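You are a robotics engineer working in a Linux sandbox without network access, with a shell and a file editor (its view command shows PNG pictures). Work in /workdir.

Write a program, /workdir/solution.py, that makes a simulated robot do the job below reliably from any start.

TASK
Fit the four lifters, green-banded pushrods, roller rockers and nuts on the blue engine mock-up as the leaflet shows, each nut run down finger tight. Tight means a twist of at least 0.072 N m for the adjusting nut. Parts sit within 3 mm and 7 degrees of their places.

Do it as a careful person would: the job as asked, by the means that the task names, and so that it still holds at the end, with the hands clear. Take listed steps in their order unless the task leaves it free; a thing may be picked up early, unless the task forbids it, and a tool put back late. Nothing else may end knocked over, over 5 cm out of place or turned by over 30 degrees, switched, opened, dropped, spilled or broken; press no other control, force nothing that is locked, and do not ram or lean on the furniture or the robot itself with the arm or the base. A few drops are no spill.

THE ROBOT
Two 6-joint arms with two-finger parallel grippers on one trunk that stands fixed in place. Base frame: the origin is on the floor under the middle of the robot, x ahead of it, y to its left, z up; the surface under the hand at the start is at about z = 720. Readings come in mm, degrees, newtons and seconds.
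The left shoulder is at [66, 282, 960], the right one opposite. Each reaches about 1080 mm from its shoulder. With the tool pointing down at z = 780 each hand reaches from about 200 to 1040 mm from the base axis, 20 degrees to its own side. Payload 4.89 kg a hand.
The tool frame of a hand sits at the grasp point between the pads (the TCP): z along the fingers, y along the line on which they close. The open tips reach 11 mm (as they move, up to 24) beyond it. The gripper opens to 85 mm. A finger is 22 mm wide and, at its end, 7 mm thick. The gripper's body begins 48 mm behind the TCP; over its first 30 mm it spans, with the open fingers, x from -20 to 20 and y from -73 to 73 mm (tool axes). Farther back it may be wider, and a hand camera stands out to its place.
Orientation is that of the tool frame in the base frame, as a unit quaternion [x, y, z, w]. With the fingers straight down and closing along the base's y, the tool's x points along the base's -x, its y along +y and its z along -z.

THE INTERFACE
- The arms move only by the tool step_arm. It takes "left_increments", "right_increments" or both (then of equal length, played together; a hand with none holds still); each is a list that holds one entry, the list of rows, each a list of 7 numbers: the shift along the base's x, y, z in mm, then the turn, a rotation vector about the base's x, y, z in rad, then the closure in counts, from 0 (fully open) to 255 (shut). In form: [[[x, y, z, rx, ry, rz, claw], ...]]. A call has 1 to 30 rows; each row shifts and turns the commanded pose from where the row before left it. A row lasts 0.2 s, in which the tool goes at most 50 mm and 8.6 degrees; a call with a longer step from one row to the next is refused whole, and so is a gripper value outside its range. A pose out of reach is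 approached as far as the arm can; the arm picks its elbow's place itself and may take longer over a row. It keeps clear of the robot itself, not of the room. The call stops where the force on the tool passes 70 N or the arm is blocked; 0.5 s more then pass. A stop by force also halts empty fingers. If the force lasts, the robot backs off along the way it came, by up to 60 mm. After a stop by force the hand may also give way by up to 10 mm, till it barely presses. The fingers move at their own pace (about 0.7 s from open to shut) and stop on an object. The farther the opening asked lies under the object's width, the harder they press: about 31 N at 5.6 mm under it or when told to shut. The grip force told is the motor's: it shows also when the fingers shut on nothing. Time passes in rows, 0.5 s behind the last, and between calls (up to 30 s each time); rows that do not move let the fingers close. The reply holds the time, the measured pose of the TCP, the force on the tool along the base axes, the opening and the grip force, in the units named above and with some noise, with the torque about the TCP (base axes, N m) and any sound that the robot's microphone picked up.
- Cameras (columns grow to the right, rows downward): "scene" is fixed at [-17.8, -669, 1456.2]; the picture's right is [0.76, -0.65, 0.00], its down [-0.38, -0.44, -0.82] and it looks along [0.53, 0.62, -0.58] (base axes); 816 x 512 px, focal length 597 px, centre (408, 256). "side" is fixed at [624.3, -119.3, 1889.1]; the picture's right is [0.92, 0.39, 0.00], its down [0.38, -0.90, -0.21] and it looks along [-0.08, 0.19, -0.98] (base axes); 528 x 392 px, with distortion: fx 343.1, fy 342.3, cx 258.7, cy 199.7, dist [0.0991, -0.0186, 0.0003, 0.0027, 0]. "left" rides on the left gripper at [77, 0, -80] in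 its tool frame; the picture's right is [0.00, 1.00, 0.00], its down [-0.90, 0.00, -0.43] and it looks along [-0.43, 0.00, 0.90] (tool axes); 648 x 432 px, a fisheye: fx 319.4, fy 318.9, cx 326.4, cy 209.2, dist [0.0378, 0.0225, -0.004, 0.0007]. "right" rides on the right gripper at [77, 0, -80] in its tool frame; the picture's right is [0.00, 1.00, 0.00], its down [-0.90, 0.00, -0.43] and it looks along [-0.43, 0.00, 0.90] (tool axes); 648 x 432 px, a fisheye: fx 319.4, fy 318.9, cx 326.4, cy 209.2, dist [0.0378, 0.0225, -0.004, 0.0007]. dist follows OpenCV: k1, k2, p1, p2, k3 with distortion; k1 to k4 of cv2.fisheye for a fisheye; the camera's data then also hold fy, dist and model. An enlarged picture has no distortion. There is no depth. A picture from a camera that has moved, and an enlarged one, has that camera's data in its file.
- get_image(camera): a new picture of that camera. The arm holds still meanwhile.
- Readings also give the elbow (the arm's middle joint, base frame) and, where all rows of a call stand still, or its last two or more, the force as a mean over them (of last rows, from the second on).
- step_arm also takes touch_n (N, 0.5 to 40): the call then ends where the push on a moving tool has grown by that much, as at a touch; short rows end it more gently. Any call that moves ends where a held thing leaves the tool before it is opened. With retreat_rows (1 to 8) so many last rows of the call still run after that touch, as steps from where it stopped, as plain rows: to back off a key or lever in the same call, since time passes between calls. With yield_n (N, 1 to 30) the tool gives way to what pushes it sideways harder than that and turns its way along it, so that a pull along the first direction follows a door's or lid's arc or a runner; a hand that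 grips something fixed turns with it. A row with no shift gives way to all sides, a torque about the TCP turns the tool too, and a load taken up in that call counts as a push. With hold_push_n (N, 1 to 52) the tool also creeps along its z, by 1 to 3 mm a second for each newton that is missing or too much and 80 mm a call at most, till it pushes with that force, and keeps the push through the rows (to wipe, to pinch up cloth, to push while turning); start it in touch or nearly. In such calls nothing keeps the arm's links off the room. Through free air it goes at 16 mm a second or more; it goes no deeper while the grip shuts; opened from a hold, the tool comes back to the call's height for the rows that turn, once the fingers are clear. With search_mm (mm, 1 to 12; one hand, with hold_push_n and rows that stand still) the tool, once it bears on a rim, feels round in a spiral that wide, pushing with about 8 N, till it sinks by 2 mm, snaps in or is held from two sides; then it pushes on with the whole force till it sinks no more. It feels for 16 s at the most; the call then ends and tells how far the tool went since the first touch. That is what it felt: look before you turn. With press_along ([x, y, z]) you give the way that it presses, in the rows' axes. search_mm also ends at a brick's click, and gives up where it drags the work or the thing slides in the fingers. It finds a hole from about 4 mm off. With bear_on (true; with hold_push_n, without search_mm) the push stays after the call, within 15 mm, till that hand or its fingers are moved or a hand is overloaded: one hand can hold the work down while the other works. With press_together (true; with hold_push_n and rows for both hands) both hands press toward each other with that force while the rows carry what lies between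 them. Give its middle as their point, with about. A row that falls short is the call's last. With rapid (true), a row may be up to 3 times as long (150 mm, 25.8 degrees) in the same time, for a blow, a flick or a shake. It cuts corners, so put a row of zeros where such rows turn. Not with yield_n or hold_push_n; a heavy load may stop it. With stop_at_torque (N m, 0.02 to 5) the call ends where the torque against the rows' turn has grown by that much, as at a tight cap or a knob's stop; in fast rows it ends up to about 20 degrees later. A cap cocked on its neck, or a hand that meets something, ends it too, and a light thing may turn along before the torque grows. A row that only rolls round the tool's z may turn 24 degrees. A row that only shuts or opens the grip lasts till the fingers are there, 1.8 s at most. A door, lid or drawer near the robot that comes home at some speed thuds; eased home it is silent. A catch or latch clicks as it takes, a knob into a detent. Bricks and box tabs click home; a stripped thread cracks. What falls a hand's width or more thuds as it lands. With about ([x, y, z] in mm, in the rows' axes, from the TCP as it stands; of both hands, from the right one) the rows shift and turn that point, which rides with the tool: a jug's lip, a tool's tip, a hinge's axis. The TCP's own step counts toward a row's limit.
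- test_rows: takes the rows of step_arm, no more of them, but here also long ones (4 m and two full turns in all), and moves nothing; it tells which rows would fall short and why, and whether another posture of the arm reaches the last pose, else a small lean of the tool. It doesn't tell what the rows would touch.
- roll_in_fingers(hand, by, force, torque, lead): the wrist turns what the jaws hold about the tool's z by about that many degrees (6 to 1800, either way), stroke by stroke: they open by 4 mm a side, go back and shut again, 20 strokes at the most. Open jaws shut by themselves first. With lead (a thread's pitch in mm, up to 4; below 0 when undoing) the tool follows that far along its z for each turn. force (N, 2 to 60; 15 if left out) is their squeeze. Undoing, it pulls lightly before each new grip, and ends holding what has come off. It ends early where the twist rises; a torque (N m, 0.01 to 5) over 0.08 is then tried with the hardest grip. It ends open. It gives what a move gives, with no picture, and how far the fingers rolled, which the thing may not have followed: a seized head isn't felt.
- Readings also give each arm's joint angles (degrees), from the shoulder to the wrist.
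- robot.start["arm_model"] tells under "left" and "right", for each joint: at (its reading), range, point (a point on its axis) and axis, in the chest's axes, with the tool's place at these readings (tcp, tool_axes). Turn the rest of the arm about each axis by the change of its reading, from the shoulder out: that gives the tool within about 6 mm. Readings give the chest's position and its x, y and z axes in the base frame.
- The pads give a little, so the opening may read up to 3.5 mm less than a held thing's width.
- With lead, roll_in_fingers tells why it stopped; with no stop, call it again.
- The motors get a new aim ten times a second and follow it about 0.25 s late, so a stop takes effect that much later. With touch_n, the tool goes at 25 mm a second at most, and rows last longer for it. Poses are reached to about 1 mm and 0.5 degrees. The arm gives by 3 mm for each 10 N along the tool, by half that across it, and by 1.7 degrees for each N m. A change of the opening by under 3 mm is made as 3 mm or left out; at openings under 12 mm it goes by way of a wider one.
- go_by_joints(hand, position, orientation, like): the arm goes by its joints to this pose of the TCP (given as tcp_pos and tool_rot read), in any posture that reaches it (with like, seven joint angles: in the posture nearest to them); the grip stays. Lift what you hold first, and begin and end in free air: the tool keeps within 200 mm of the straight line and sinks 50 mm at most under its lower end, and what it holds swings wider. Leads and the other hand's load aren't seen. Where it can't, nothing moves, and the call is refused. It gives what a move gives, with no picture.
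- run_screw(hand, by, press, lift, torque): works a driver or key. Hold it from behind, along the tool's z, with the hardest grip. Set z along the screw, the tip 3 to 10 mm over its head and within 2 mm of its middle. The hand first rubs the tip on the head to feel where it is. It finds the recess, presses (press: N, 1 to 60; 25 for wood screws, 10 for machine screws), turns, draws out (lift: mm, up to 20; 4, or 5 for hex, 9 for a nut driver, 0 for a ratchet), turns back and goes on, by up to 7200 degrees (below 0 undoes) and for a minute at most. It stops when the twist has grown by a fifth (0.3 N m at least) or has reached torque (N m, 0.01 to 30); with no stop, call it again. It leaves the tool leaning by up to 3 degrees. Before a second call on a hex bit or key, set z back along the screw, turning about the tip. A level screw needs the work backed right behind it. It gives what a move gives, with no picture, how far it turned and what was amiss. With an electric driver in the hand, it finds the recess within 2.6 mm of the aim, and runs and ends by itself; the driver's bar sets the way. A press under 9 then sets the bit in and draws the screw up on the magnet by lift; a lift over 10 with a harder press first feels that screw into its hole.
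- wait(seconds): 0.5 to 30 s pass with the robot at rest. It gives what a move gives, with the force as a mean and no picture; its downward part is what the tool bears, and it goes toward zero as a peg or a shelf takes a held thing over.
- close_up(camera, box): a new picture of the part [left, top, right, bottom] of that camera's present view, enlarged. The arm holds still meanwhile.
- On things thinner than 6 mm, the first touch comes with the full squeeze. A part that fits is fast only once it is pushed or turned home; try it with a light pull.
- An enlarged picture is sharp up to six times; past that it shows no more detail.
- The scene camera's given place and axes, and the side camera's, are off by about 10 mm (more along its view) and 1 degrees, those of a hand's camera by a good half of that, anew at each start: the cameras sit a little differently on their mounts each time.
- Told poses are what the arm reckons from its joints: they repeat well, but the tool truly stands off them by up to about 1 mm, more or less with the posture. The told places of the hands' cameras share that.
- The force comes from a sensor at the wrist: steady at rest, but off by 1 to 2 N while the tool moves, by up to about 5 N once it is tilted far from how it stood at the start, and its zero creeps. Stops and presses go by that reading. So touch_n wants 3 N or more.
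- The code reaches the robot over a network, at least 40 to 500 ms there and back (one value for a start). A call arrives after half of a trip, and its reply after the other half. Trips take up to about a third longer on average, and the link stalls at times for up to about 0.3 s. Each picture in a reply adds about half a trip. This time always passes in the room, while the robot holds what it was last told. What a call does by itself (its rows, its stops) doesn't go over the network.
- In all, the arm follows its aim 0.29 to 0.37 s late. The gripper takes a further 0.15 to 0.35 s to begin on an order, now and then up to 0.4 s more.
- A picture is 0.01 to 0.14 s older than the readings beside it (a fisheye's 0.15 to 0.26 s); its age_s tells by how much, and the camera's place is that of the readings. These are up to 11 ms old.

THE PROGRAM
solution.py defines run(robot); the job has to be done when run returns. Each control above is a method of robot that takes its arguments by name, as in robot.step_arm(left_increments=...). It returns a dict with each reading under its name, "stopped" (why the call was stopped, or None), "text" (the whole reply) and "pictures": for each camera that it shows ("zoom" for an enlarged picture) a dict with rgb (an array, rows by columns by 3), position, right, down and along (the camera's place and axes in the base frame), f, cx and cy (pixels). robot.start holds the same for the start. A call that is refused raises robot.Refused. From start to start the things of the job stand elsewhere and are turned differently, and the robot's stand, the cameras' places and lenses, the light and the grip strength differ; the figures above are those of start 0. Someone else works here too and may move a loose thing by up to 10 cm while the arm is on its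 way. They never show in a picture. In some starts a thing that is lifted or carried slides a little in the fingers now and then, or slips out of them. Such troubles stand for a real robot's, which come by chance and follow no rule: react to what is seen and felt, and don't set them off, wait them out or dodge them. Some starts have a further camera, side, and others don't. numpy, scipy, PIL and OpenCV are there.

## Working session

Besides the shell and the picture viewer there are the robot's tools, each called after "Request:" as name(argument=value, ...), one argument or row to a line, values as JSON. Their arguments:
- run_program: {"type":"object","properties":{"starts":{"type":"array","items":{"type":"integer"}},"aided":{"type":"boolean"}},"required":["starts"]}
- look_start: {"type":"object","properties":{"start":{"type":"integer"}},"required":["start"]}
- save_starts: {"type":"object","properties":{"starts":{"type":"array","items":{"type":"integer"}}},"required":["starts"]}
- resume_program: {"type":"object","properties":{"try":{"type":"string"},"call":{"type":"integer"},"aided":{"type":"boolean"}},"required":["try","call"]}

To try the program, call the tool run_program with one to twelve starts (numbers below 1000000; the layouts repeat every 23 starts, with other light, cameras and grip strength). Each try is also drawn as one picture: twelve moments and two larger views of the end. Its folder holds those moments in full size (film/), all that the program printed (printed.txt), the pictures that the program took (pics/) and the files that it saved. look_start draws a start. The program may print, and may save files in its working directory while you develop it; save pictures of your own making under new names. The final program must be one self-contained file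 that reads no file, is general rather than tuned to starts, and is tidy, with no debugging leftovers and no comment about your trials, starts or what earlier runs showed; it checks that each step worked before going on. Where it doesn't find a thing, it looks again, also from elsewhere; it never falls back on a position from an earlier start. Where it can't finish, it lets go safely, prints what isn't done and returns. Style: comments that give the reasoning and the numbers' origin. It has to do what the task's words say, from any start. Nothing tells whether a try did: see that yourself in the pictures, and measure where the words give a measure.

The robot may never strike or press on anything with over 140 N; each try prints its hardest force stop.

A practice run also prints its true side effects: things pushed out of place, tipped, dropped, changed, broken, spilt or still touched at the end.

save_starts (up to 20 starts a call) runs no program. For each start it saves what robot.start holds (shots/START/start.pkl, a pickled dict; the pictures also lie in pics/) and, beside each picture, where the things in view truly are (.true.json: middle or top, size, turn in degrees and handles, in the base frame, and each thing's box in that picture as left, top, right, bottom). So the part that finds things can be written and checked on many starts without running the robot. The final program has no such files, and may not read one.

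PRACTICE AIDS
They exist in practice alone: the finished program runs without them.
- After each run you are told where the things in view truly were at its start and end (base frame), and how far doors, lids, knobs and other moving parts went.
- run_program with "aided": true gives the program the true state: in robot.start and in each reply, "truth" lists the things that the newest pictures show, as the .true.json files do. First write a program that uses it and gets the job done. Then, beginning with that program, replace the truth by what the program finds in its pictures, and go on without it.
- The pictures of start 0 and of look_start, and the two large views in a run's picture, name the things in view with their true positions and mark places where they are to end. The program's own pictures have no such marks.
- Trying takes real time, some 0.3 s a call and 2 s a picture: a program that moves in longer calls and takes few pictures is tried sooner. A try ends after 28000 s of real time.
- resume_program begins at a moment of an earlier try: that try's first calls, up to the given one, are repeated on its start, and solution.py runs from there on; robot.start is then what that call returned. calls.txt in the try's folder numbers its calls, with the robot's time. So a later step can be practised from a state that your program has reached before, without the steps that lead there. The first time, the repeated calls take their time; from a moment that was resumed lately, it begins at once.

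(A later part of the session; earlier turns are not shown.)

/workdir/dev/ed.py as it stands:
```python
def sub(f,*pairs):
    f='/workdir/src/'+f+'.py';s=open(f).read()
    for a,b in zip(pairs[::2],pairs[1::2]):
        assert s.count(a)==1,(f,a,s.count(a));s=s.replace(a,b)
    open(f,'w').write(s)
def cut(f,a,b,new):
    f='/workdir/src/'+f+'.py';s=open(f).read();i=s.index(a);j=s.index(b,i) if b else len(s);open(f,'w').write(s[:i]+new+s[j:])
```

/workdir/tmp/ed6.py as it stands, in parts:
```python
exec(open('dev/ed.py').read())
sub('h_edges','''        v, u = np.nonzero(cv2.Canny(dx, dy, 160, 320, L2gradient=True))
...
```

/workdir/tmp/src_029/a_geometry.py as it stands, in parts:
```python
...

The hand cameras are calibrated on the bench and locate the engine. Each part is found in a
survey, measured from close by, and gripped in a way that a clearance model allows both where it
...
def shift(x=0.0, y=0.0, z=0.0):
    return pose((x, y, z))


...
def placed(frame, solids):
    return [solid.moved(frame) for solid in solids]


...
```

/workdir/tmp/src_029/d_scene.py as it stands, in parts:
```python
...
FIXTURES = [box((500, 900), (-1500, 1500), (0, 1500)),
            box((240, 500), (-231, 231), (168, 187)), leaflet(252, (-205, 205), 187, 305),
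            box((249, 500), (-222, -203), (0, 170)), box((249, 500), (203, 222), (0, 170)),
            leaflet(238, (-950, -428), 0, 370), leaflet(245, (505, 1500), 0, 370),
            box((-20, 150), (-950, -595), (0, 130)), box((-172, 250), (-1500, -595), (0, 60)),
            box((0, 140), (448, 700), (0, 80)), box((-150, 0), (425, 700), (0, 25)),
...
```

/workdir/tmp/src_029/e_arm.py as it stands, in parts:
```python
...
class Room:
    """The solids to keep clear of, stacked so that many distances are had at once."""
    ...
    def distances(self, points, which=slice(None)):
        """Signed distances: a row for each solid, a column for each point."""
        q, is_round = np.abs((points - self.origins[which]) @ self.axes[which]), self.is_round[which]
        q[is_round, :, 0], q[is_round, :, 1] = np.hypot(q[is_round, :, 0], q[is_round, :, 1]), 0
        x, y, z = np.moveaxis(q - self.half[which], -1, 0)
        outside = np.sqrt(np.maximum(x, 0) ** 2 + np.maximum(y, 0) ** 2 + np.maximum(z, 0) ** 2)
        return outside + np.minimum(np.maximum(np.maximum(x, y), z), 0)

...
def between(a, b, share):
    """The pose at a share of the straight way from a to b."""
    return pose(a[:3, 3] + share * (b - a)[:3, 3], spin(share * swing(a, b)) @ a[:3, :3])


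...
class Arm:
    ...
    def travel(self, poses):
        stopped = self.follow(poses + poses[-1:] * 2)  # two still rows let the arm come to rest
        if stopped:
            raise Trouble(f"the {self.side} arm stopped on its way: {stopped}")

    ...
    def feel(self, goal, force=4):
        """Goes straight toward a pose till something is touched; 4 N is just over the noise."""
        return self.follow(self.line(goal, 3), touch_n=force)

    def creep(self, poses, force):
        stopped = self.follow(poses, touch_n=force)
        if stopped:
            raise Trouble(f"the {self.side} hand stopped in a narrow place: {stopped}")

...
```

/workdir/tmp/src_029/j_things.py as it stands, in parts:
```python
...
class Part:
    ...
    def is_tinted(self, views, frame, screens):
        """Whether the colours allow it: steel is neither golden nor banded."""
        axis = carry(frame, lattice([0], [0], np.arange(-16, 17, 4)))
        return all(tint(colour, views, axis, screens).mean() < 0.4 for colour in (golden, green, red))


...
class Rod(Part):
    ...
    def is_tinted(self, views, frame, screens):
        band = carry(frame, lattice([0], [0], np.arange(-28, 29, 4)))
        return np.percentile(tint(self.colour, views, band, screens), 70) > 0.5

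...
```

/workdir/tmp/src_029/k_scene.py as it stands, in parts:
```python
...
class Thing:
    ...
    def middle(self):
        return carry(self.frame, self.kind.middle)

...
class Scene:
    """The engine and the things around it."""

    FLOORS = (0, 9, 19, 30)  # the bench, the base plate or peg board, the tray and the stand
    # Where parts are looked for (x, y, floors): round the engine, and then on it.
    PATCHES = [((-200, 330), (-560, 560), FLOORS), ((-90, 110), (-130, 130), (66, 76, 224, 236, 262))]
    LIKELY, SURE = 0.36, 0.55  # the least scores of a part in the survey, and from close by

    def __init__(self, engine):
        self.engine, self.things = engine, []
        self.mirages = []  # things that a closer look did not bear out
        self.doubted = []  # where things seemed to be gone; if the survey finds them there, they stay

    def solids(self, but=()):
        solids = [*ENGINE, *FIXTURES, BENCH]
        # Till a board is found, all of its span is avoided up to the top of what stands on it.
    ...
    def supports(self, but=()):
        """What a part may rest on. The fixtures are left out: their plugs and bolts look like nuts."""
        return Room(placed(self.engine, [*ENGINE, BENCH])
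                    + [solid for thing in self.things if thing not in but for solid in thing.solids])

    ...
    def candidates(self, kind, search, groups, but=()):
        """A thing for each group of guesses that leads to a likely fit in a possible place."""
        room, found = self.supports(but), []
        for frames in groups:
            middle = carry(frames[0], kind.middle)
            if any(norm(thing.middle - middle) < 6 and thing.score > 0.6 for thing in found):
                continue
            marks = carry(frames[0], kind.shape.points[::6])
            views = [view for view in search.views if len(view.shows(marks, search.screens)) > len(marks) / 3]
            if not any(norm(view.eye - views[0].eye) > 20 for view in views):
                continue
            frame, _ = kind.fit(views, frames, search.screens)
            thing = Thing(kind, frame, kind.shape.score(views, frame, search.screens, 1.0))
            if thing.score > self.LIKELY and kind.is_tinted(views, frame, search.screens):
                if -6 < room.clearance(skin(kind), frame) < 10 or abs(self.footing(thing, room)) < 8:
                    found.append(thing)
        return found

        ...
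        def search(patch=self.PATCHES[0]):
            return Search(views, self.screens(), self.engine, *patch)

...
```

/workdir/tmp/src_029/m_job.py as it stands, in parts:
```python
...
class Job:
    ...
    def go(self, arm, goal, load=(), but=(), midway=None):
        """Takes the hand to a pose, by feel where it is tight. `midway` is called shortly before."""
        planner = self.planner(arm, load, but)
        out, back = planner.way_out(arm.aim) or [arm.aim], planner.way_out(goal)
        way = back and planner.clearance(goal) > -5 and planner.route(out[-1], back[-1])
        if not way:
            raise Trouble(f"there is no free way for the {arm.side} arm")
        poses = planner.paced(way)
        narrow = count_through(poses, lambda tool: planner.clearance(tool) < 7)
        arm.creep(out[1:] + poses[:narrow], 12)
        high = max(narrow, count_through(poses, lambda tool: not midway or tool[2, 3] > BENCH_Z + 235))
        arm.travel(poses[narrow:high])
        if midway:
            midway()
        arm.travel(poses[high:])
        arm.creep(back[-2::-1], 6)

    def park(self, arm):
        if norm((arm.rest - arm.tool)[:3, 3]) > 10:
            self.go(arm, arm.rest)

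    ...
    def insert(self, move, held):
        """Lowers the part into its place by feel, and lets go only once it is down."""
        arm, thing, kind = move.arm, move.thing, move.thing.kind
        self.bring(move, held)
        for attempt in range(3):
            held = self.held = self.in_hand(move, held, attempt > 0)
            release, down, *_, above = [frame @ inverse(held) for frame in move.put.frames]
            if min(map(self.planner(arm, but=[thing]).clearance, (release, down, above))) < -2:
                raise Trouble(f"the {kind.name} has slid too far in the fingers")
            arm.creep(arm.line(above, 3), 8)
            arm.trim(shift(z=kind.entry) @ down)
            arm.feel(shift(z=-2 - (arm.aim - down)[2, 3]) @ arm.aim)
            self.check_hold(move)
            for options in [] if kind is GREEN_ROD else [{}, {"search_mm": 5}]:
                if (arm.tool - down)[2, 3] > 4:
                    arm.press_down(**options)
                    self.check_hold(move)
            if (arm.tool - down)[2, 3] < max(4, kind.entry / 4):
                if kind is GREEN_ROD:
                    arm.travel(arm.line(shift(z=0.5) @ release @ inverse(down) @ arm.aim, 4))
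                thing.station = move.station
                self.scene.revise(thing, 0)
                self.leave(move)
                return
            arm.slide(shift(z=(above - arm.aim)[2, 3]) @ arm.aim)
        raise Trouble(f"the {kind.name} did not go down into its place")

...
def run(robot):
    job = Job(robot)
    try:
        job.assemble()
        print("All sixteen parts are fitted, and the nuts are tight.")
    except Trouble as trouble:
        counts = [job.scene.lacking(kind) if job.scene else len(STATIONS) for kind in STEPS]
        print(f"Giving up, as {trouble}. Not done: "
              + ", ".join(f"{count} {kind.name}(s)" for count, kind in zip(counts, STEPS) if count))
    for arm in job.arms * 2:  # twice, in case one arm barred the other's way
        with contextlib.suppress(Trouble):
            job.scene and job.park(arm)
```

```bash
cd /workdir && cat src/b_view.py src/c_body.py src/h_edges.py src/i_engine.py
```

```text
# ---------------------------------------------------------------------------------- pictures

class View:
    """A picture with its camera. `mount` corrects the told camera pose, in the camera's axes."""

    def __init__(self, picture, mount=np.eye(4)):
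        self.rgb = np.ascontiguousarray(picture["rgb"])
        u, _, vt = np.linalg.svd(np.column_stack([picture[k] for k in ("right", "down", "along")]))
        self.told = pose(picture["position"], u @ vt)
        self.frame = self.told @ mount
        self.focal = np.array([picture["f"], picture.get("fy", picture["f"])], float)
        # The told centre counts from the first pixel's edge, arrays count from its middle.
        self.centre = np.array([picture["cx"], picture["cy"]], float) - 0.5
        self.model, self.dist = picture.get("model"), picture.get("dist")
        self.size = np.array(self.rgb.shape[1::-1])
        self.fingers = []  # solids of the hand that took the picture
        self.cache = {}

    @property
    def eye(self):
        return self.frame[:3, 3]

    def project(self, points):
        q = (points - self.eye) @ self.frame[:3, :3]
        xy = q[..., :2] / np.maximum(q[..., 2:], 1.0)
        if self.model:
            r, k = norm(xy)[..., None] + 1e-9, self.dist
            if self.model == "fisheye":
                t = np.arctan(r)
                xy = xy * t * np.polyval([k[3], k[2], k[1], k[0], 1], t * t) / r
            else:
                xy = xy * np.polyval([k[4], k[1], k[0], 1], np.minimum(r * r, 1.5))
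        return xy * self.focal + self.centre

    def sights(self, pixels):
        """Lines of sight of an enlarged (undistorted) picture, in the camera's axes."""
        xy = (np.asarray(pixels, float) - self.centre) / self.focal
        return unit(np.concatenate([xy, np.ones_like(xy[..., :1])], -1))

    def within(self, pixels):
        return np.all((pixels >= 2) & (pixels <= self.size - 3), -1)

    def shows(self, points, screens):
        """The indices of the points that are in the picture and not hidden."""
        seen = np.flatnonzero(self.within(self.project(points)))
        return seen[~hidden(self.eye, points[seen], [*screens, *self.fingers])]

    def colours(self, points):
        u, v = np.rint(self.project(points)).astype(int).T
        return np.float32(cv2.blur(self.rgb, (3, 3))[v, u])


def summit(before, at, after):
    """Where the parabola through three evenly spaced values peaks, counted from the middle one."""
    return np.clip((after - before) / np.maximum(2 * (2 * at - before - after), 1e-9), -1, 1)


# ------------------------------------------------------------------------- the robot's own shape

# The left arm as robot.start["arm_model"] gives it; the right arm is its mirror image.
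ARM_BASE = np.array([60.0, 420.0, 960.0])
UPPER_ARM, FOREARM, WRIST_OFFSET, WRIST_LINK, HAND_LENGTH = 425.0, 392.0, 134.0, 100.0, 242.0
# The joints' ranges less a reserve. The elbow keeps off the stretched posture and off 158
# degrees, where the links meet; the fifth joint keeps off the wrist's singular postures.
JOINT_LOW = np.array([-160, -88, 14, -55, 22, -173])
JOINT_HIGH = np.array([160, 105, 154, 262, 158, 173])
DOWN = pose(axes=np.diag([-1.0, 1.0, -1.0]))
HAND_CAMERA = aimed((77, 0, -80), (-0.43, 0, 0.903), Y)
TRUNK = [box((-100, 205), (-560, 560), (0, 800))]


def mirrored(side, frame):
    flip = np.diag([1, 1 if side == "left" else -1, 1, 1])
    return flip @ frame @ flip


def posture(side, tool, reserve=0.0):
    """The six joint angles for a tool pose, with the elbow up; None where it is out of reach."""
    tool = mirrored(side, tool)
    wrist = tool[:3, 3] - HAND_LENGTH * tool[:3, 2] - ARM_BASE
    radius = np.hypot(wrist[0], wrist[1])
    if radius < WRIST_OFFSET + 25:
        return None
    slew = np.arctan2(wrist[1], wrist[0]) + np.arcsin(WRIST_OFFSET / radius)
    axes = spin(-slew * Z) @ tool[:3, :3] @ DOWN[:3, :3]
    pitch, roll = np.arctan2(axes[0, 2], axes[2, 2]), np.arctan2(axes[1, 0], axes[1, 1])
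    out = np.sqrt(radius ** 2 - WRIST_OFFSET ** 2) - WRIST_LINK * np.cos(pitch)
    up = wrist[2] + WRIST_LINK * np.sin(pitch)
    bend = (out ** 2 + up ** 2 - UPPER_ARM ** 2 - FOREARM ** 2) / (2 * UPPER_ARM * FOREARM)
    elbow = np.arccos(np.clip(bend, -1, 1))
    shoulder = np.arctan2(out, up) - np.arctan2(FOREARM * np.sin(elbow), UPPER_ARM + FOREARM * bend)
    angles = np.degrees([-slew, shoulder, elbow, shoulder + elbow - pitch,
                         np.arccos(np.clip(axes[1, 2], -1, 1)), roll])
    return angles if np.all((angles > JOINT_LOW + reserve) & (angles < JOINT_HIGH - reserve)) else None


def link_frames(side, angles):
    """The frames of the shoulder, the elbow, the first two wrist joints and the tool."""
    shoulder = pose(ARM_BASE) @ turn(Z, -angles[0]) @ turn(Y, angles[1])
    elbow = shoulder @ shift(z=UPPER_ARM) @ turn(Y, angles[2])
    first = elbow @ shift(z=FOREARM) @ turn(Y, -angles[3])
    second = first @ shift(WRIST_LINK, -WRIST_OFFSET) @ turn(X, angles[4] - 90)
    tool = second @ turn(Z, angles[5]) @ DOWN @ shift(z=HAND_LENGTH)
    return [mirrored(side, frame) for frame in (shoulder, elbow, first, second, tool)]


def links(side, angles):
    """The arm as capsules: (one end, other end, radius)."""
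    shoulder, elbow, first, second, _ = link_frames(side, angles)
    inward = -1 if side == "left" else 1
    spans = [(shoulder, (0, 138, 0), (0, 138, UPPER_ARM), 62),
             (elbow, (0, 138, 0), (0, 0, 0), 62),
             (elbow, (0, 7, 0), (0, 7, FOREARM), 59),
             (first, (0, -10, 0), (0, WRIST_OFFSET, 0), 50),
             (first, (-15, WRIST_OFFSET, 0), (WRIST_LINK, WRIST_OFFSET, 0), 45),
             (second, (0, 0, 20), (0, 0, -30), 40)]
    return [(*carry(frame, np.array([a, b]) * (1, inward, 1)), radius)
            for frame, a, b, radius in spans]


def fingertip(gap):
    """How far the tips reach beyond the TCP: the fingers swing on links 57 mm long."""
    return np.sqrt(57.15 ** 2 - (gap / 2 - 5.2) ** 2) - 32.5


def bar(a, b, half_width, half_thickness, across=X):
    a, b = np.asarray(a, float), np.asarray(b, float)
    return Solid(aimed((a + b) / 2, b - a, across), (half_width, half_thickness, norm(b - a) / 2))


def hand_solids(gap):
    """The gripper at an opening, in the tool frame; the first four solids are the fingers' ends."""
    tip, pad = fingertip(gap), gap / 2
    crank = 0.58 - np.arcsin((pad - 5.2) / 57.15)
    inner, outer = np.array([0, pad + 7.5, tip - 44.5]), np.array([0, pad + 25.5, tip - 51])
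    knuckle = np.array([0, 30.6 + 31.7 * np.cos(crank), -83.5 + 31.7 * np.sin(crank)])
    finger = [box((-11, 11), (pad, pad + 7), (tip - 38, tip)),
              box((-8, 8), (pad + 6, pad + 12.5), (tip - 40, tip - 7)),
              bar(inner, outer, 13.5, 6.5), bar((0, 13.2, -77.5), inner + 5 * Z, 19.5, 6),
              bar(outer, knuckle, 13.5, 7), bar((0, 30.6, -83.5), knuckle, 6, 9),
              *[Solid(pose(pin) @ turn(Y, 90), (7, 7, 13.5), True) for pin in (outer, knuckle)]]
    return [solid.moved(turn(Z, side)) for solid in finger for side in (0, 180)] + [
        box((-19.5, 19.5), (-24, 24), (-66, -48)), box((-19.5, 19.5), (-40, 40), (-104, -66)),
        post(0, 0, 41, (-150, -104)), post(0, 0, 41, (-200, -150)),
        box((-53, -30), (-18, 18), (-121, -85)), bar((36, 0, -123), (72, 0, -104), 8, 6, Y),
        box((-16, 16), (-5, 18), (-31, -8)).moved(HAND_CAMERA)]


# ------------------------------------------------------------------- matching shapes to pictures

def shades(rgb):
    """Brightness and warmth as logarithms, so that edges in the shade count like lit ones."""
    r, g, b = np.moveaxis(np.log(rgb + np.float32(12)), -1, 0)
    return np.dstack([(r + g + b) / 3, 0.7 * (r - b)])


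def golden(rgb):
    """From 0 to 1. Gold has next to no blue in it, while wood has over half as much as green."""
    r, g, b = np.moveaxis(rgb, -1, 0)
    return np.clip((0.52 - (b + 2) / (g + 1)) / 0.3, 0, 1) * (r > 0.8 * g)


def green(rgb):
    r, g, b = np.moveaxis(rgb, -1, 0)
    return (g > 1.1 * r + 3) & (g > 1.2 * b + 3)


def red(rgb):
    r, g, b = np.moveaxis(rgb, -1, 0)
    return (r > 2.2 * g + 5) & (r > 2.2 * b + 5)


def gilding(rgb):
    """How golden each pixel is, and how much it glares: gold turns white where it mirrors a lamp."""
    rgb = cv2.GaussianBlur(np.float32(rgb), (0, 0), 1)
    return np.dstack([golden(rgb), np.clip((rgb[..., 1] - 170) / 120, 0, 1)])


def tint(colour, views, points, screens):
    """For each point, the share of the pictures showing it in which it has that colour."""
    total, looks = np.zeros(len(points)), np.full(len(points), 0.3)
    for view in views:
        seen = view.shows(points, screens)
        total[seen] += colour(view.colours(points[seen]))
        looks[seen] += 1
    return total / looks


class Edges:
    """A picture's edges, indexed so that the nearest one of a given direction is had at once."""

    DIRECTIONS = 12

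    def __init__(self, channels):
        smooth = np.atleast_3d(cv2.GaussianBlur(channels, (0, 0), 1.3))
        slopes = np.stack(np.gradient(smooth, axis=(1, 0)), -1)
        slope = np.take_along_axis(slopes, norm(slopes).argmax(2)[..., None, None], 2)[:, :, 0]
        strength = norm(slope)
        grain = max(np.median(strength), 0.03 * strength.max())
        dx, dy = np.int16(np.moveaxis(slope, -1, 0) * 100 / grain).copy()
        v, u = np.nonzero(cv2.Canny(dx, dy, 160, 320, L2gradient=True))
        kept = np.sort(np.argsort(-strength[v, u])[:2 ** 16 - 1])  # 16 bits keep the index small
        v, u = v[kept], u[kept]
        pixels, across = np.column_stack([u, v]), unit(slope[v, u])
        profile = [ndimage.map_coordinates(strength, (pixels + k * across).T[::-1], order=1)
                   for k in (-1, 0, 1)]
        # The last point, far outside the picture, stands for no edge at all.
        self.points = np.float32(np.vstack([pixels + summit(*profile)[:, None] * across, (1e4, 1e4)]))
        self.nearest = np.zeros((self.DIRECTIONS, *strength[::2, ::2].shape), np.uint16)
        for nearest, direction in zip(self.nearest, ring(1, 0, 2 * self.DIRECTIONS)):
            chosen = np.flatnonzero(np.abs(across @ direction[:2]) > np.cos(np.radians(17)))
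            owner = np.full(nearest.shape, -1)
            owner[v[chosen] // 2, u[chosen] // 2] = chosen
            _, labels = cv2.distanceTransformWithLabels(np.uint8(owner < 0), cv2.DIST_L2, 3,
                                                        labelType=cv2.DIST_LABEL_PIXEL)
            nearest[:] = np.append(len(pixels), owner[owner >= 0])[labels]


def edge_misses(view, channels, points, tangents):
    """How far the nearest like-directed edge lies from each point: in all, and straight across."""
    if channels not in view.cache:
        view.cache[channels] = Edges(channels(view.rgb))
    edges, pixels = view.cache[channels], view.project(points)
    along = unit(view.project(points + tangents) - pixels)
    direction = np.rint(np.arctan2(along[..., 0], -along[..., 1]) * edges.DIRECTIONS / np.pi)
    u, v = np.moveaxis(np.clip(pixels + 0.5, 0, view.size - 1).astype(int) // 2, -1, 0)
    miss = edges.points[edges.nearest[direction.astype(int) % edges.DIRECTIONS, v, u]] - pixels
    across = miss[..., 0] * along[..., 1] - miss[..., 1] * along[..., 0]
    beside = np.maximum(np.abs(np.sum(miss * along, -1)) - 2, 0)  # the index is 2 pixels coarse
    size = (points - view.eye) @ view.frame[:3, 2] / view.focal[0]
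    return np.hypot(across, beside) * size, across * size, view.within(pixels)


def creases(points, tangents, face, other=None, radius=0.0):
    """Edge samples. One shows where either of its faces does; a radius makes it a round flank."""
    columns = np.broadcast_arrays(points, unit(tangents), face, face if other is None else other)
    return np.column_stack([*columns, np.full(len(points), radius)])


def straight(corners, spacing, face=Z):
    """Edge samples along a chain of corners."""
    corners, result = np.asarray(corners, float), []
    for a, b in zip(corners, corners[1:]):
        count = max(1, round(norm(b - a) / spacing))
        result.append(creases(a + np.outer((np.arange(count) + 0.5) / count, b - a), b - a, face))
    return np.vstack(result)


def rim(radius, z, count, face=Z, outer=False, at=(0, 0)):
    """A circle round an upright axis. An outer one also shows with the flank that it borders."""
    out = ring(1, 0, count)
    return creases(radius * out + (*at, z), np.cross(Z, out), face, out if outer else None)


def flanks(radius, zs, count, at=(0, 0)):
    """The two outlines of an upright cylinder."""
    points = np.linspace((*at, zs[0]), (*at, zs[1]), 2 * count + 1)[1::2]
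    return np.vstack([creases(points, way, X, -X, radius) for way in (Z, -Z)])


def dome(radius, z):
    """The outline of a ball at the end of a rod."""
    tangents = ring(1, 0, 12)
    return creases(np.tile(z * Z, (12, 1)), tangents, np.cross(tangents, z * Z), radius=radius)


def rectangle(xs, ys, z, spacing):
    return straight([(xs[i], ys[j], z) for i, j in ((0, 0), (1, 0), (1, 1), (0, 1), (0, 0))], spacing)


def prism(profile):
    """A body whose profile runs anticlockwise in the x-z plane; y gives its half width there."""
    profile, edges = np.array(profile, float), []
    ahead = np.roll(profile, -1, 0)
    faces = unit(np.cross(Y, ahead - profile))
    for a, b, face, before in zip(profile, ahead, faces, np.roll(faces, 1, 0)):
        for side in (1, -1):
            line = straight(np.array([a, b]) * (1, side, 1), 5)
            edges.append(creases(line[:, :3], line[:, 3:6], face, side * Y))
        if (b - a) @ before < 0:
            edges.append(creases(a * [(1, 0.6, 1), (1, -0.6, 1)], Y, face, before))
    return np.vstack(edges)


def hexagon(across_flats, zs):
    corners = ring(across_flats / np.sqrt(3), 0, 6)
    flats = (corners + np.roll(corners, -1, 0)) / 2
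    return np.vstack([creases(corners + z * Z, Z, flats, np.roll(flats, 1, 0))
                      for z in np.linspace(*zs, 5)[1:-1]]
                     + [creases(flats + z * Z, np.cross(Z, flats), flats, end) for z, end in zip(zs, (None, Z))])


class Shape:
    """The edges by which a thing is known. Gold things are matched by their outline alone."""

    def __init__(self, *edges, channels=shades):
        edges, self.channels = np.vstack(edges), channels
        self.points, self.tangents, self.face, self.other = np.split(edges[:, :12], 4, 1)
        self.radii = edges[:, 12:]

    def compare(self, view, frames, screens):
        """For each frame and sample: its place, the way across, the misses, and if it shows."""
        axes, origins = frames[:, :3, :3], frames[:, None, :3, 3]
        sight = unit((view.eye - origins) @ axes - self.points)
        first, second = (np.sum(sight * face, -1) > 0 for face in (self.face, self.other))
        across = unit(np.cross(sight, self.tangents))
        offsets, across, tangents = (vectors @ axes.transpose(0, 2, 1) for vectors in
                                     (self.points + self.radii * across, across, self.tangents))
        distance, miss, shown = edge_misses(view, self.channels, origins + offsets, tangents)
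        shown &= first ^ second if self.channels is gilding else first | second
        shown &= np.abs(np.sum(sight * self.tangents, -1)) < 0.97
        shown[shown] = ~hidden(view.eye, (origins + offsets)[shown], [*screens, *view.fingers])
        return offsets, across, distance, miss, shown

    def shares(self, views, frames, screens, tolerance):
        """For each frame, the share of the edges in view that the pictures bear out."""
        found, shown = 0.0, 0.0
        for view in views:
            _, _, distance, _, visible = self.compare(view, frames, screens)
            found += np.sum(visible * np.exp(-(distance / tolerance) ** 2 / 2), 1)
            shown += np.sum(visible, 1)
        return found / np.maximum(shown, 0.3 * len(self.points))

    def score(self, views, frame, screens=(), tolerance=0.7):
        """How well a frame fits, from 0 (no better than frames beside it) to 1."""
        beside = [shift(*way) @ frame @ turn(frame[2, :3], 35 * (-1) ** k) for k, way in enumerate(ring(5, 0, 8))]
        share, *chance = self.shares(views, np.array([frame, *beside]), screens, tolerance)
        return (share - np.mean(chance)) / (1 - np.mean(chance))

    def fit(self, views, frames, screens=(), reach=4.0, free=(1, 1, 1, 1, 1, 1), axes=np.eye(3)):
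        """Draws guessed frames onto the edges, dropping the worse; gives the best and its score.

        `free` tells whether a frame may shift along and turn about each of the axes.
        """
        frames = np.array(frames, float).reshape(-1, 4, 4)
        if not len(frames) or not views:
            return np.eye(4), 0.0
        extent = norm(self.points - self.points.mean(0)).mean()
        both = np.kron(np.eye(2), axes)
        damping = both * (0.3 * np.repeat([1, extent ** 2], 3) / np.maximum(free, 1e-7)) @ both.T
        for tolerance in np.geomspace(reach, 0.45, 14):
            system, pull, found, shown = damping, 0.0, 0.0, 0.0
            for view in views:
                offsets, across, distance, miss, visible = self.compare(view, frames, screens)
                weight = visible * np.exp(-(distance / tolerance) ** 2 / 2)
                lever = np.concatenate([across, np.cross(offsets, across)], -1)
                weighted = (lever * weight[..., None]).transpose(0, 2, 1)
                system, pull = system + weighted @ lever, pull + weighted @ miss[..., None]
                found, shown = found + weight.sum(1), shown + visible.sum(1)
            steps = np.linalg.solve(system, pull)[..., 0]
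            frames[:, :3, 3] += steps[:, :3]
            frames[:, :3, :3] = Rotation.from_rotvec(steps[:, 3:]).as_matrix() @ frames[:, :3, :3]
            if tolerance < 0.6 * reach:
                order = np.argsort(-found / np.maximum(shown, 0.3 * len(self.points)))
                frames = frames[order[:max(4, int(0.65 * len(frames)))]]
        best = frames[self.shares(views, frames, screens, 0.7).argmax()]
        return best, self.score(views, best, screens)

    def offset(self, view, frame, screens):
        """How far, across the line of sight, one picture shows the thing beside a frame; and the score."""
        fitted, score = self.fit([view], frame, screens, 3, (1, 1, 0, 0, 0, 0), view.frame[:3, :3])
        return (fitted - frame)[:3, 3], score


def scan(views, frame, xs, ys, edges, yaws, screens, count):
    """Lays a level figure at every place and turn within a range; gives the likeliest frames."""
    step, level = 2.0, ring(1, 0, 24)[:12]
    xs, ys = np.arange(*xs, step), np.arange(*ys, step)
    grid = carry(frame, lattice(xs, ys, edges[:1, 2]))
    support, looks = np.zeros((12, len(grid)), np.float32), np.full(len(grid), 0.3, np.float32)
    for view in views:
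        seen = view.shows(grid, screens)
        distance, _, _ = edge_misses(view, shades, grid[None, seen], (level @ frame[:3, :3].T)[:, None])
        support[:, seen] += np.exp(-(distance / 1.2) ** 2 / 2)
        looks[seen] += 1
    support -= 0.7 * support.mean(0)  # clutter has edges of all directions, and proves little
    pad = int(norm(edges[:, :2]).max() / step) + 2
    support = np.pad((support / looks).reshape(12, len(xs), len(ys)), ((0, 0), (pad, pad), (pad, pad)))
    totals = np.zeros((len(yaws), len(xs), len(ys)), np.float32)
    # Summing the roots of its four sides favours a whole figure over one long straight edge.
    lengthwise = np.abs(edges[:, 3]) > np.abs(edges[:, 4])
    sides = 2 * lengthwise + (np.where(lengthwise, edges[:, 1], edges[:, 0]) > 0)
    for total, yaw in zip(totals, yaws):
        cells = np.rint(carry(turn(Z, yaw), edges[:, :3]) / step).astype(int) + pad
        cells[:, 2] = np.abs(carry(turn(Z, yaw), edges[:, 3:6]) @ level.T).argmax(1)
        for side in (cells[sides == k] for k in np.unique(sides)):
            backing = sum(support[k, i:i + len(xs), j:j + len(ys)] for i, j, k in side)
            total += np.sqrt(np.maximum(backing, 0) / len(side))
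    best = totals.max(0)
    peaks = np.argwhere((best == ndimage.maximum_filter(best, 7)) & (best > 0))
    peaks = sorted(map(tuple, peaks), key=lambda cell: -best[cell])[:count]
    return [frame @ shift(xs[i], ys[j]) @ turn(Z, yaws[totals[:, i, j].argmax()]) for i, j in peaks]


# ---------------------------------------------------------------------------- finding the engine

def on_bench(x, y, yaw):
    return shift(x, y, BENCH_Z) @ turn(Z, yaw)


def find_blue_engine(views):
    """The engine's frame to about 20 mm and 10 degrees: where its block covers the most blue."""
    maps = []
    for view in views:
        r, g, b = np.moveaxis(cv2.blur(view.rgb, (3, 3))[::3, ::3].astype(np.float32), -1, 0)
        # A miss counts little, as an arm may be in the way.
        maps.append(np.where((b > 1.6 * r + 5) & (b > 1.25 * g), 1, -0.4).astype(np.float32))
    corners = np.array([solid.corners() for solid in (*BLUE_BLOCK, HEAD)])

    def blue_area(place):
        frame, total = on_bench(*place), 0.0
        for view, blue in zip(views, maps):
            painted = np.zeros(blue.shape, np.float32)
            outlines = np.clip(view.project(carry(frame, corners)) / 3, -999, 999)
            for outline, colour in zip(np.int32(16 * outlines), (1, 1, 0)):
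                cv2.fillConvexPoly(painted, cv2.convexHull(outline), colour, shift=4)
            total += np.vdot(painted, blue) * (3 * norm(frame[:3, 3] - view.eye) / view.focal[0]) ** 2
        return total

    places = lattice(np.arange(300, 950, 40), np.arange(-700, 700, 40), np.arange(-80, 81, 40))
    best = sorted(places, key=blue_area)[-4:]
    for size in (16, 8, 4):
        best = [max(place + size * lattice(*[np.arange(-2, 3)] * 3), key=blue_area) for place in best]
    place = max(best, key=blue_area)
    return on_bench(*place), blue_area(place)


GUIDE_EDGES = np.vstack(
    [straight([(-34, y, 225), (10, y, 225)], 5) for y in (-88, -22, 22, 88)]
    + [straight([(-34, y + dy, 225), (-25, y + dy, 225)], 4) for y in STATIONS for dy in (-4.3, 4.3)]
    + [straight([(-24.4, y - half, 225), (-24.4, y + half, 225)], 3)
       for y, half in [(55, 9), (-55, 9), *zip(STATIONS, [4] * 4)]])
ENGINE_SHAPE = Shape(
    GUIDE_EDGES, rectangle((-93, 122.5), (-145, 145), 8, 14),
    *[rim(7.7, 9, 12, at=(x, y)) for x in (-82, 112) for y in (-134, 134)],
    *[flanks(5.3, (240, 270), 4, (0, y)) for y in STATIONS],
    *[rim(radius, z, 12, at=(x, y)) for y in STATIONS for x, radius, z in
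      ((VALVE_X, 4.1, 266.2), (VALVE_X, 14.5, 260.6), (0, 4, 275.8), (BORE_X, 11.5, 74.5))])
ENGINE_SCREENS = [solid.grown(-1) for solid in (HEAD, *BLUE_BLOCK)]
ENGINE_SCREENS += [post(VALVE_X, y, 13.5, (215, 256)) for y in STATIONS]


def engine_in(view, guess):
    """Where one picture shows the engine, with the camera's errors left in; or None."""
    frames = [frame for lift in range(-21, 22, 7) for frame in scan(
        [view], shift(z=lift) @ guess, (-90, 60), (-140, 140), GUIDE_EDGES, np.arange(-15, 16, 1.5), [], 2)]
    frame, _ = ENGINE_SHAPE.fit([view], frames)
    frame, score = ENGINE_SHAPE.fit([view], frame, placed(frame, ENGINE_SCREENS), reach=3)
    return frame if score > 0.45 else None  # false fits stay under 0.3


def calibrate(sightings):
    """The camera's true seat and the engine's frame that together explain all (view, frame) pairs."""
    marks = []
    for view, frame in sightings:
        shown = ENGINE_SHAPE.compare(view, frame[None], placed(frame, ENGINE_SCREENS))[-1][0]
        marks.append((view, ENGINE_SHAPE.points[shown], view.project(carry(frame, ENGINE_SHAPE.points[shown]))))

    def unpack(x):
        return pose(x[:3], spin(np.radians(x[3:6]))), shift(z=x[6]) @ on_bench(*x[7:])

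    def misses(x):
        mount, engine = unpack(x)
        seen = [view.project(carry(view.told @ inverse(view.told @ mount) @ engine, points)) - pixels
                for view, points, pixels in marks]
        # The usual errors of the seat and of the bench's height hold what the views leave open.
        return np.append(np.vstack(seen) / 12, x[:7] / (4, 4, 8, 0.5, 0.5, 0.5, 0.7))

    first = sightings[0][1]
    return unpack(least_squares(misses, [0] * 7 + [*first[:2, 3], heading(first)]).x)
```

```bash
cd /workdir && cat > tmp/e30.py <<'EOF'
exec(open('dev/ed.py').read())
sub('m_job',
'''        arm.travel(poses[high:])
        arm.creep(back[-2::-1], 6)
''',
'''        arm.travel(poses[high:])
        # Rows are relative, so the reckoned aim can drift from the robot's. Here, at rest in free
        # air, the reading is within 1 mm of the true aim; going only part way averages that out.
        arm.aim = between(arm.aim, arm.tool, 0.6)
        arm.creep(back[-2::-1], 6)
''',
'''            arm.feel(shift(z=-2 - (arm.aim - down)[2, 3]) @ arm.aim)
''',
'''            arm.feel(shift(z=-2 - (arm.tool - down)[2, 3]) @ arm.aim)
''',
'''    for arm in job.arms * 2:  # twice, in case one arm barred the other's way
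        with contextlib.suppress(Trouble):
            job.scene and job.park(arm)
''',
'''    if job.scene:
        for arm in job.arms * 2:  # twice, in case one arm barred the other's way
            with contextlib.suppress(Trouble):
                job.park(arm)
''')
sub('k_scene',
'''        room, found = self.supports(but), []
''',
'''        room, clutter, found = self.supports(but), Room(placed(self.engine, FIXTURES)), []
''',
'''            if thing.score > self.LIKELY and kind.is_tinted(views, frame, search.screens):
''',
'''            least = self.LIKELY if clutter.distances(thing.middle[None]).min() > 3 else self.CERTAIN
            if thing.score > least and kind.is_tinted(views, frame, search.screens):
''',
'''    LIKELY, SURE = 0.36, 0.55  # the least scores of a part in the survey, and from close by
''',
'''    # The least scores of a part in the survey, from close by, and among the fixtures' clips and plugs.
    LIKELY, SURE, CERTAIN = 0.36, 0.55, 0.65
''')
sub('a_geometry','The hand cameras are calibrated on the bench and locate the engine. Each part is found in a',
'The hand cameras locate the engine and are calibrated on it. Each part is found in a')
EOF
python tmp/e30.py; cat src/*.py > tmp/all.py; python -m pyflakes tmp/all.py; awk 'length>120' tmp/all.py | wc -l; awk 'length>110' tmp/all.py | wc -l; python - <<'EOF'
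import re,ast
s=open('/workdir/tmp/all.py').read();t=ast.parse(s)
names=set()
for n in ast.walk(t):
    if isinstance(n,(ast.FunctionDef,ast.ClassDef)): names.add(n.name)
    if isinstance(n,ast.Name) and isinstance(n.ctx,ast.Store): names.add(n.id)
    if isinstance(n,ast.Attribute) and isinstance(n.ctx,ast.Store): names.add(n.attr)
print([n for n in names if len(re.findall(r'\b'+n+r'\b',s))<2])
print([n.name for n in ast.walk(t) if isinstance(n,ast.FunctionDef) and not ast.get_docstring(n) and n.end_lineno-n.lineno>5])
EOF
```

```text
0
24
[]
['run', '__init__', 'project', '__init__', 'shortened', '__init__', '__init__', 'blue_area', 'guesses', '__init__', 'solids', '__init__', 'examine', 'set_down', 'tightness', 'spares', 'drawbacks', 'effort']
python3.13: No module named pyflakes
```

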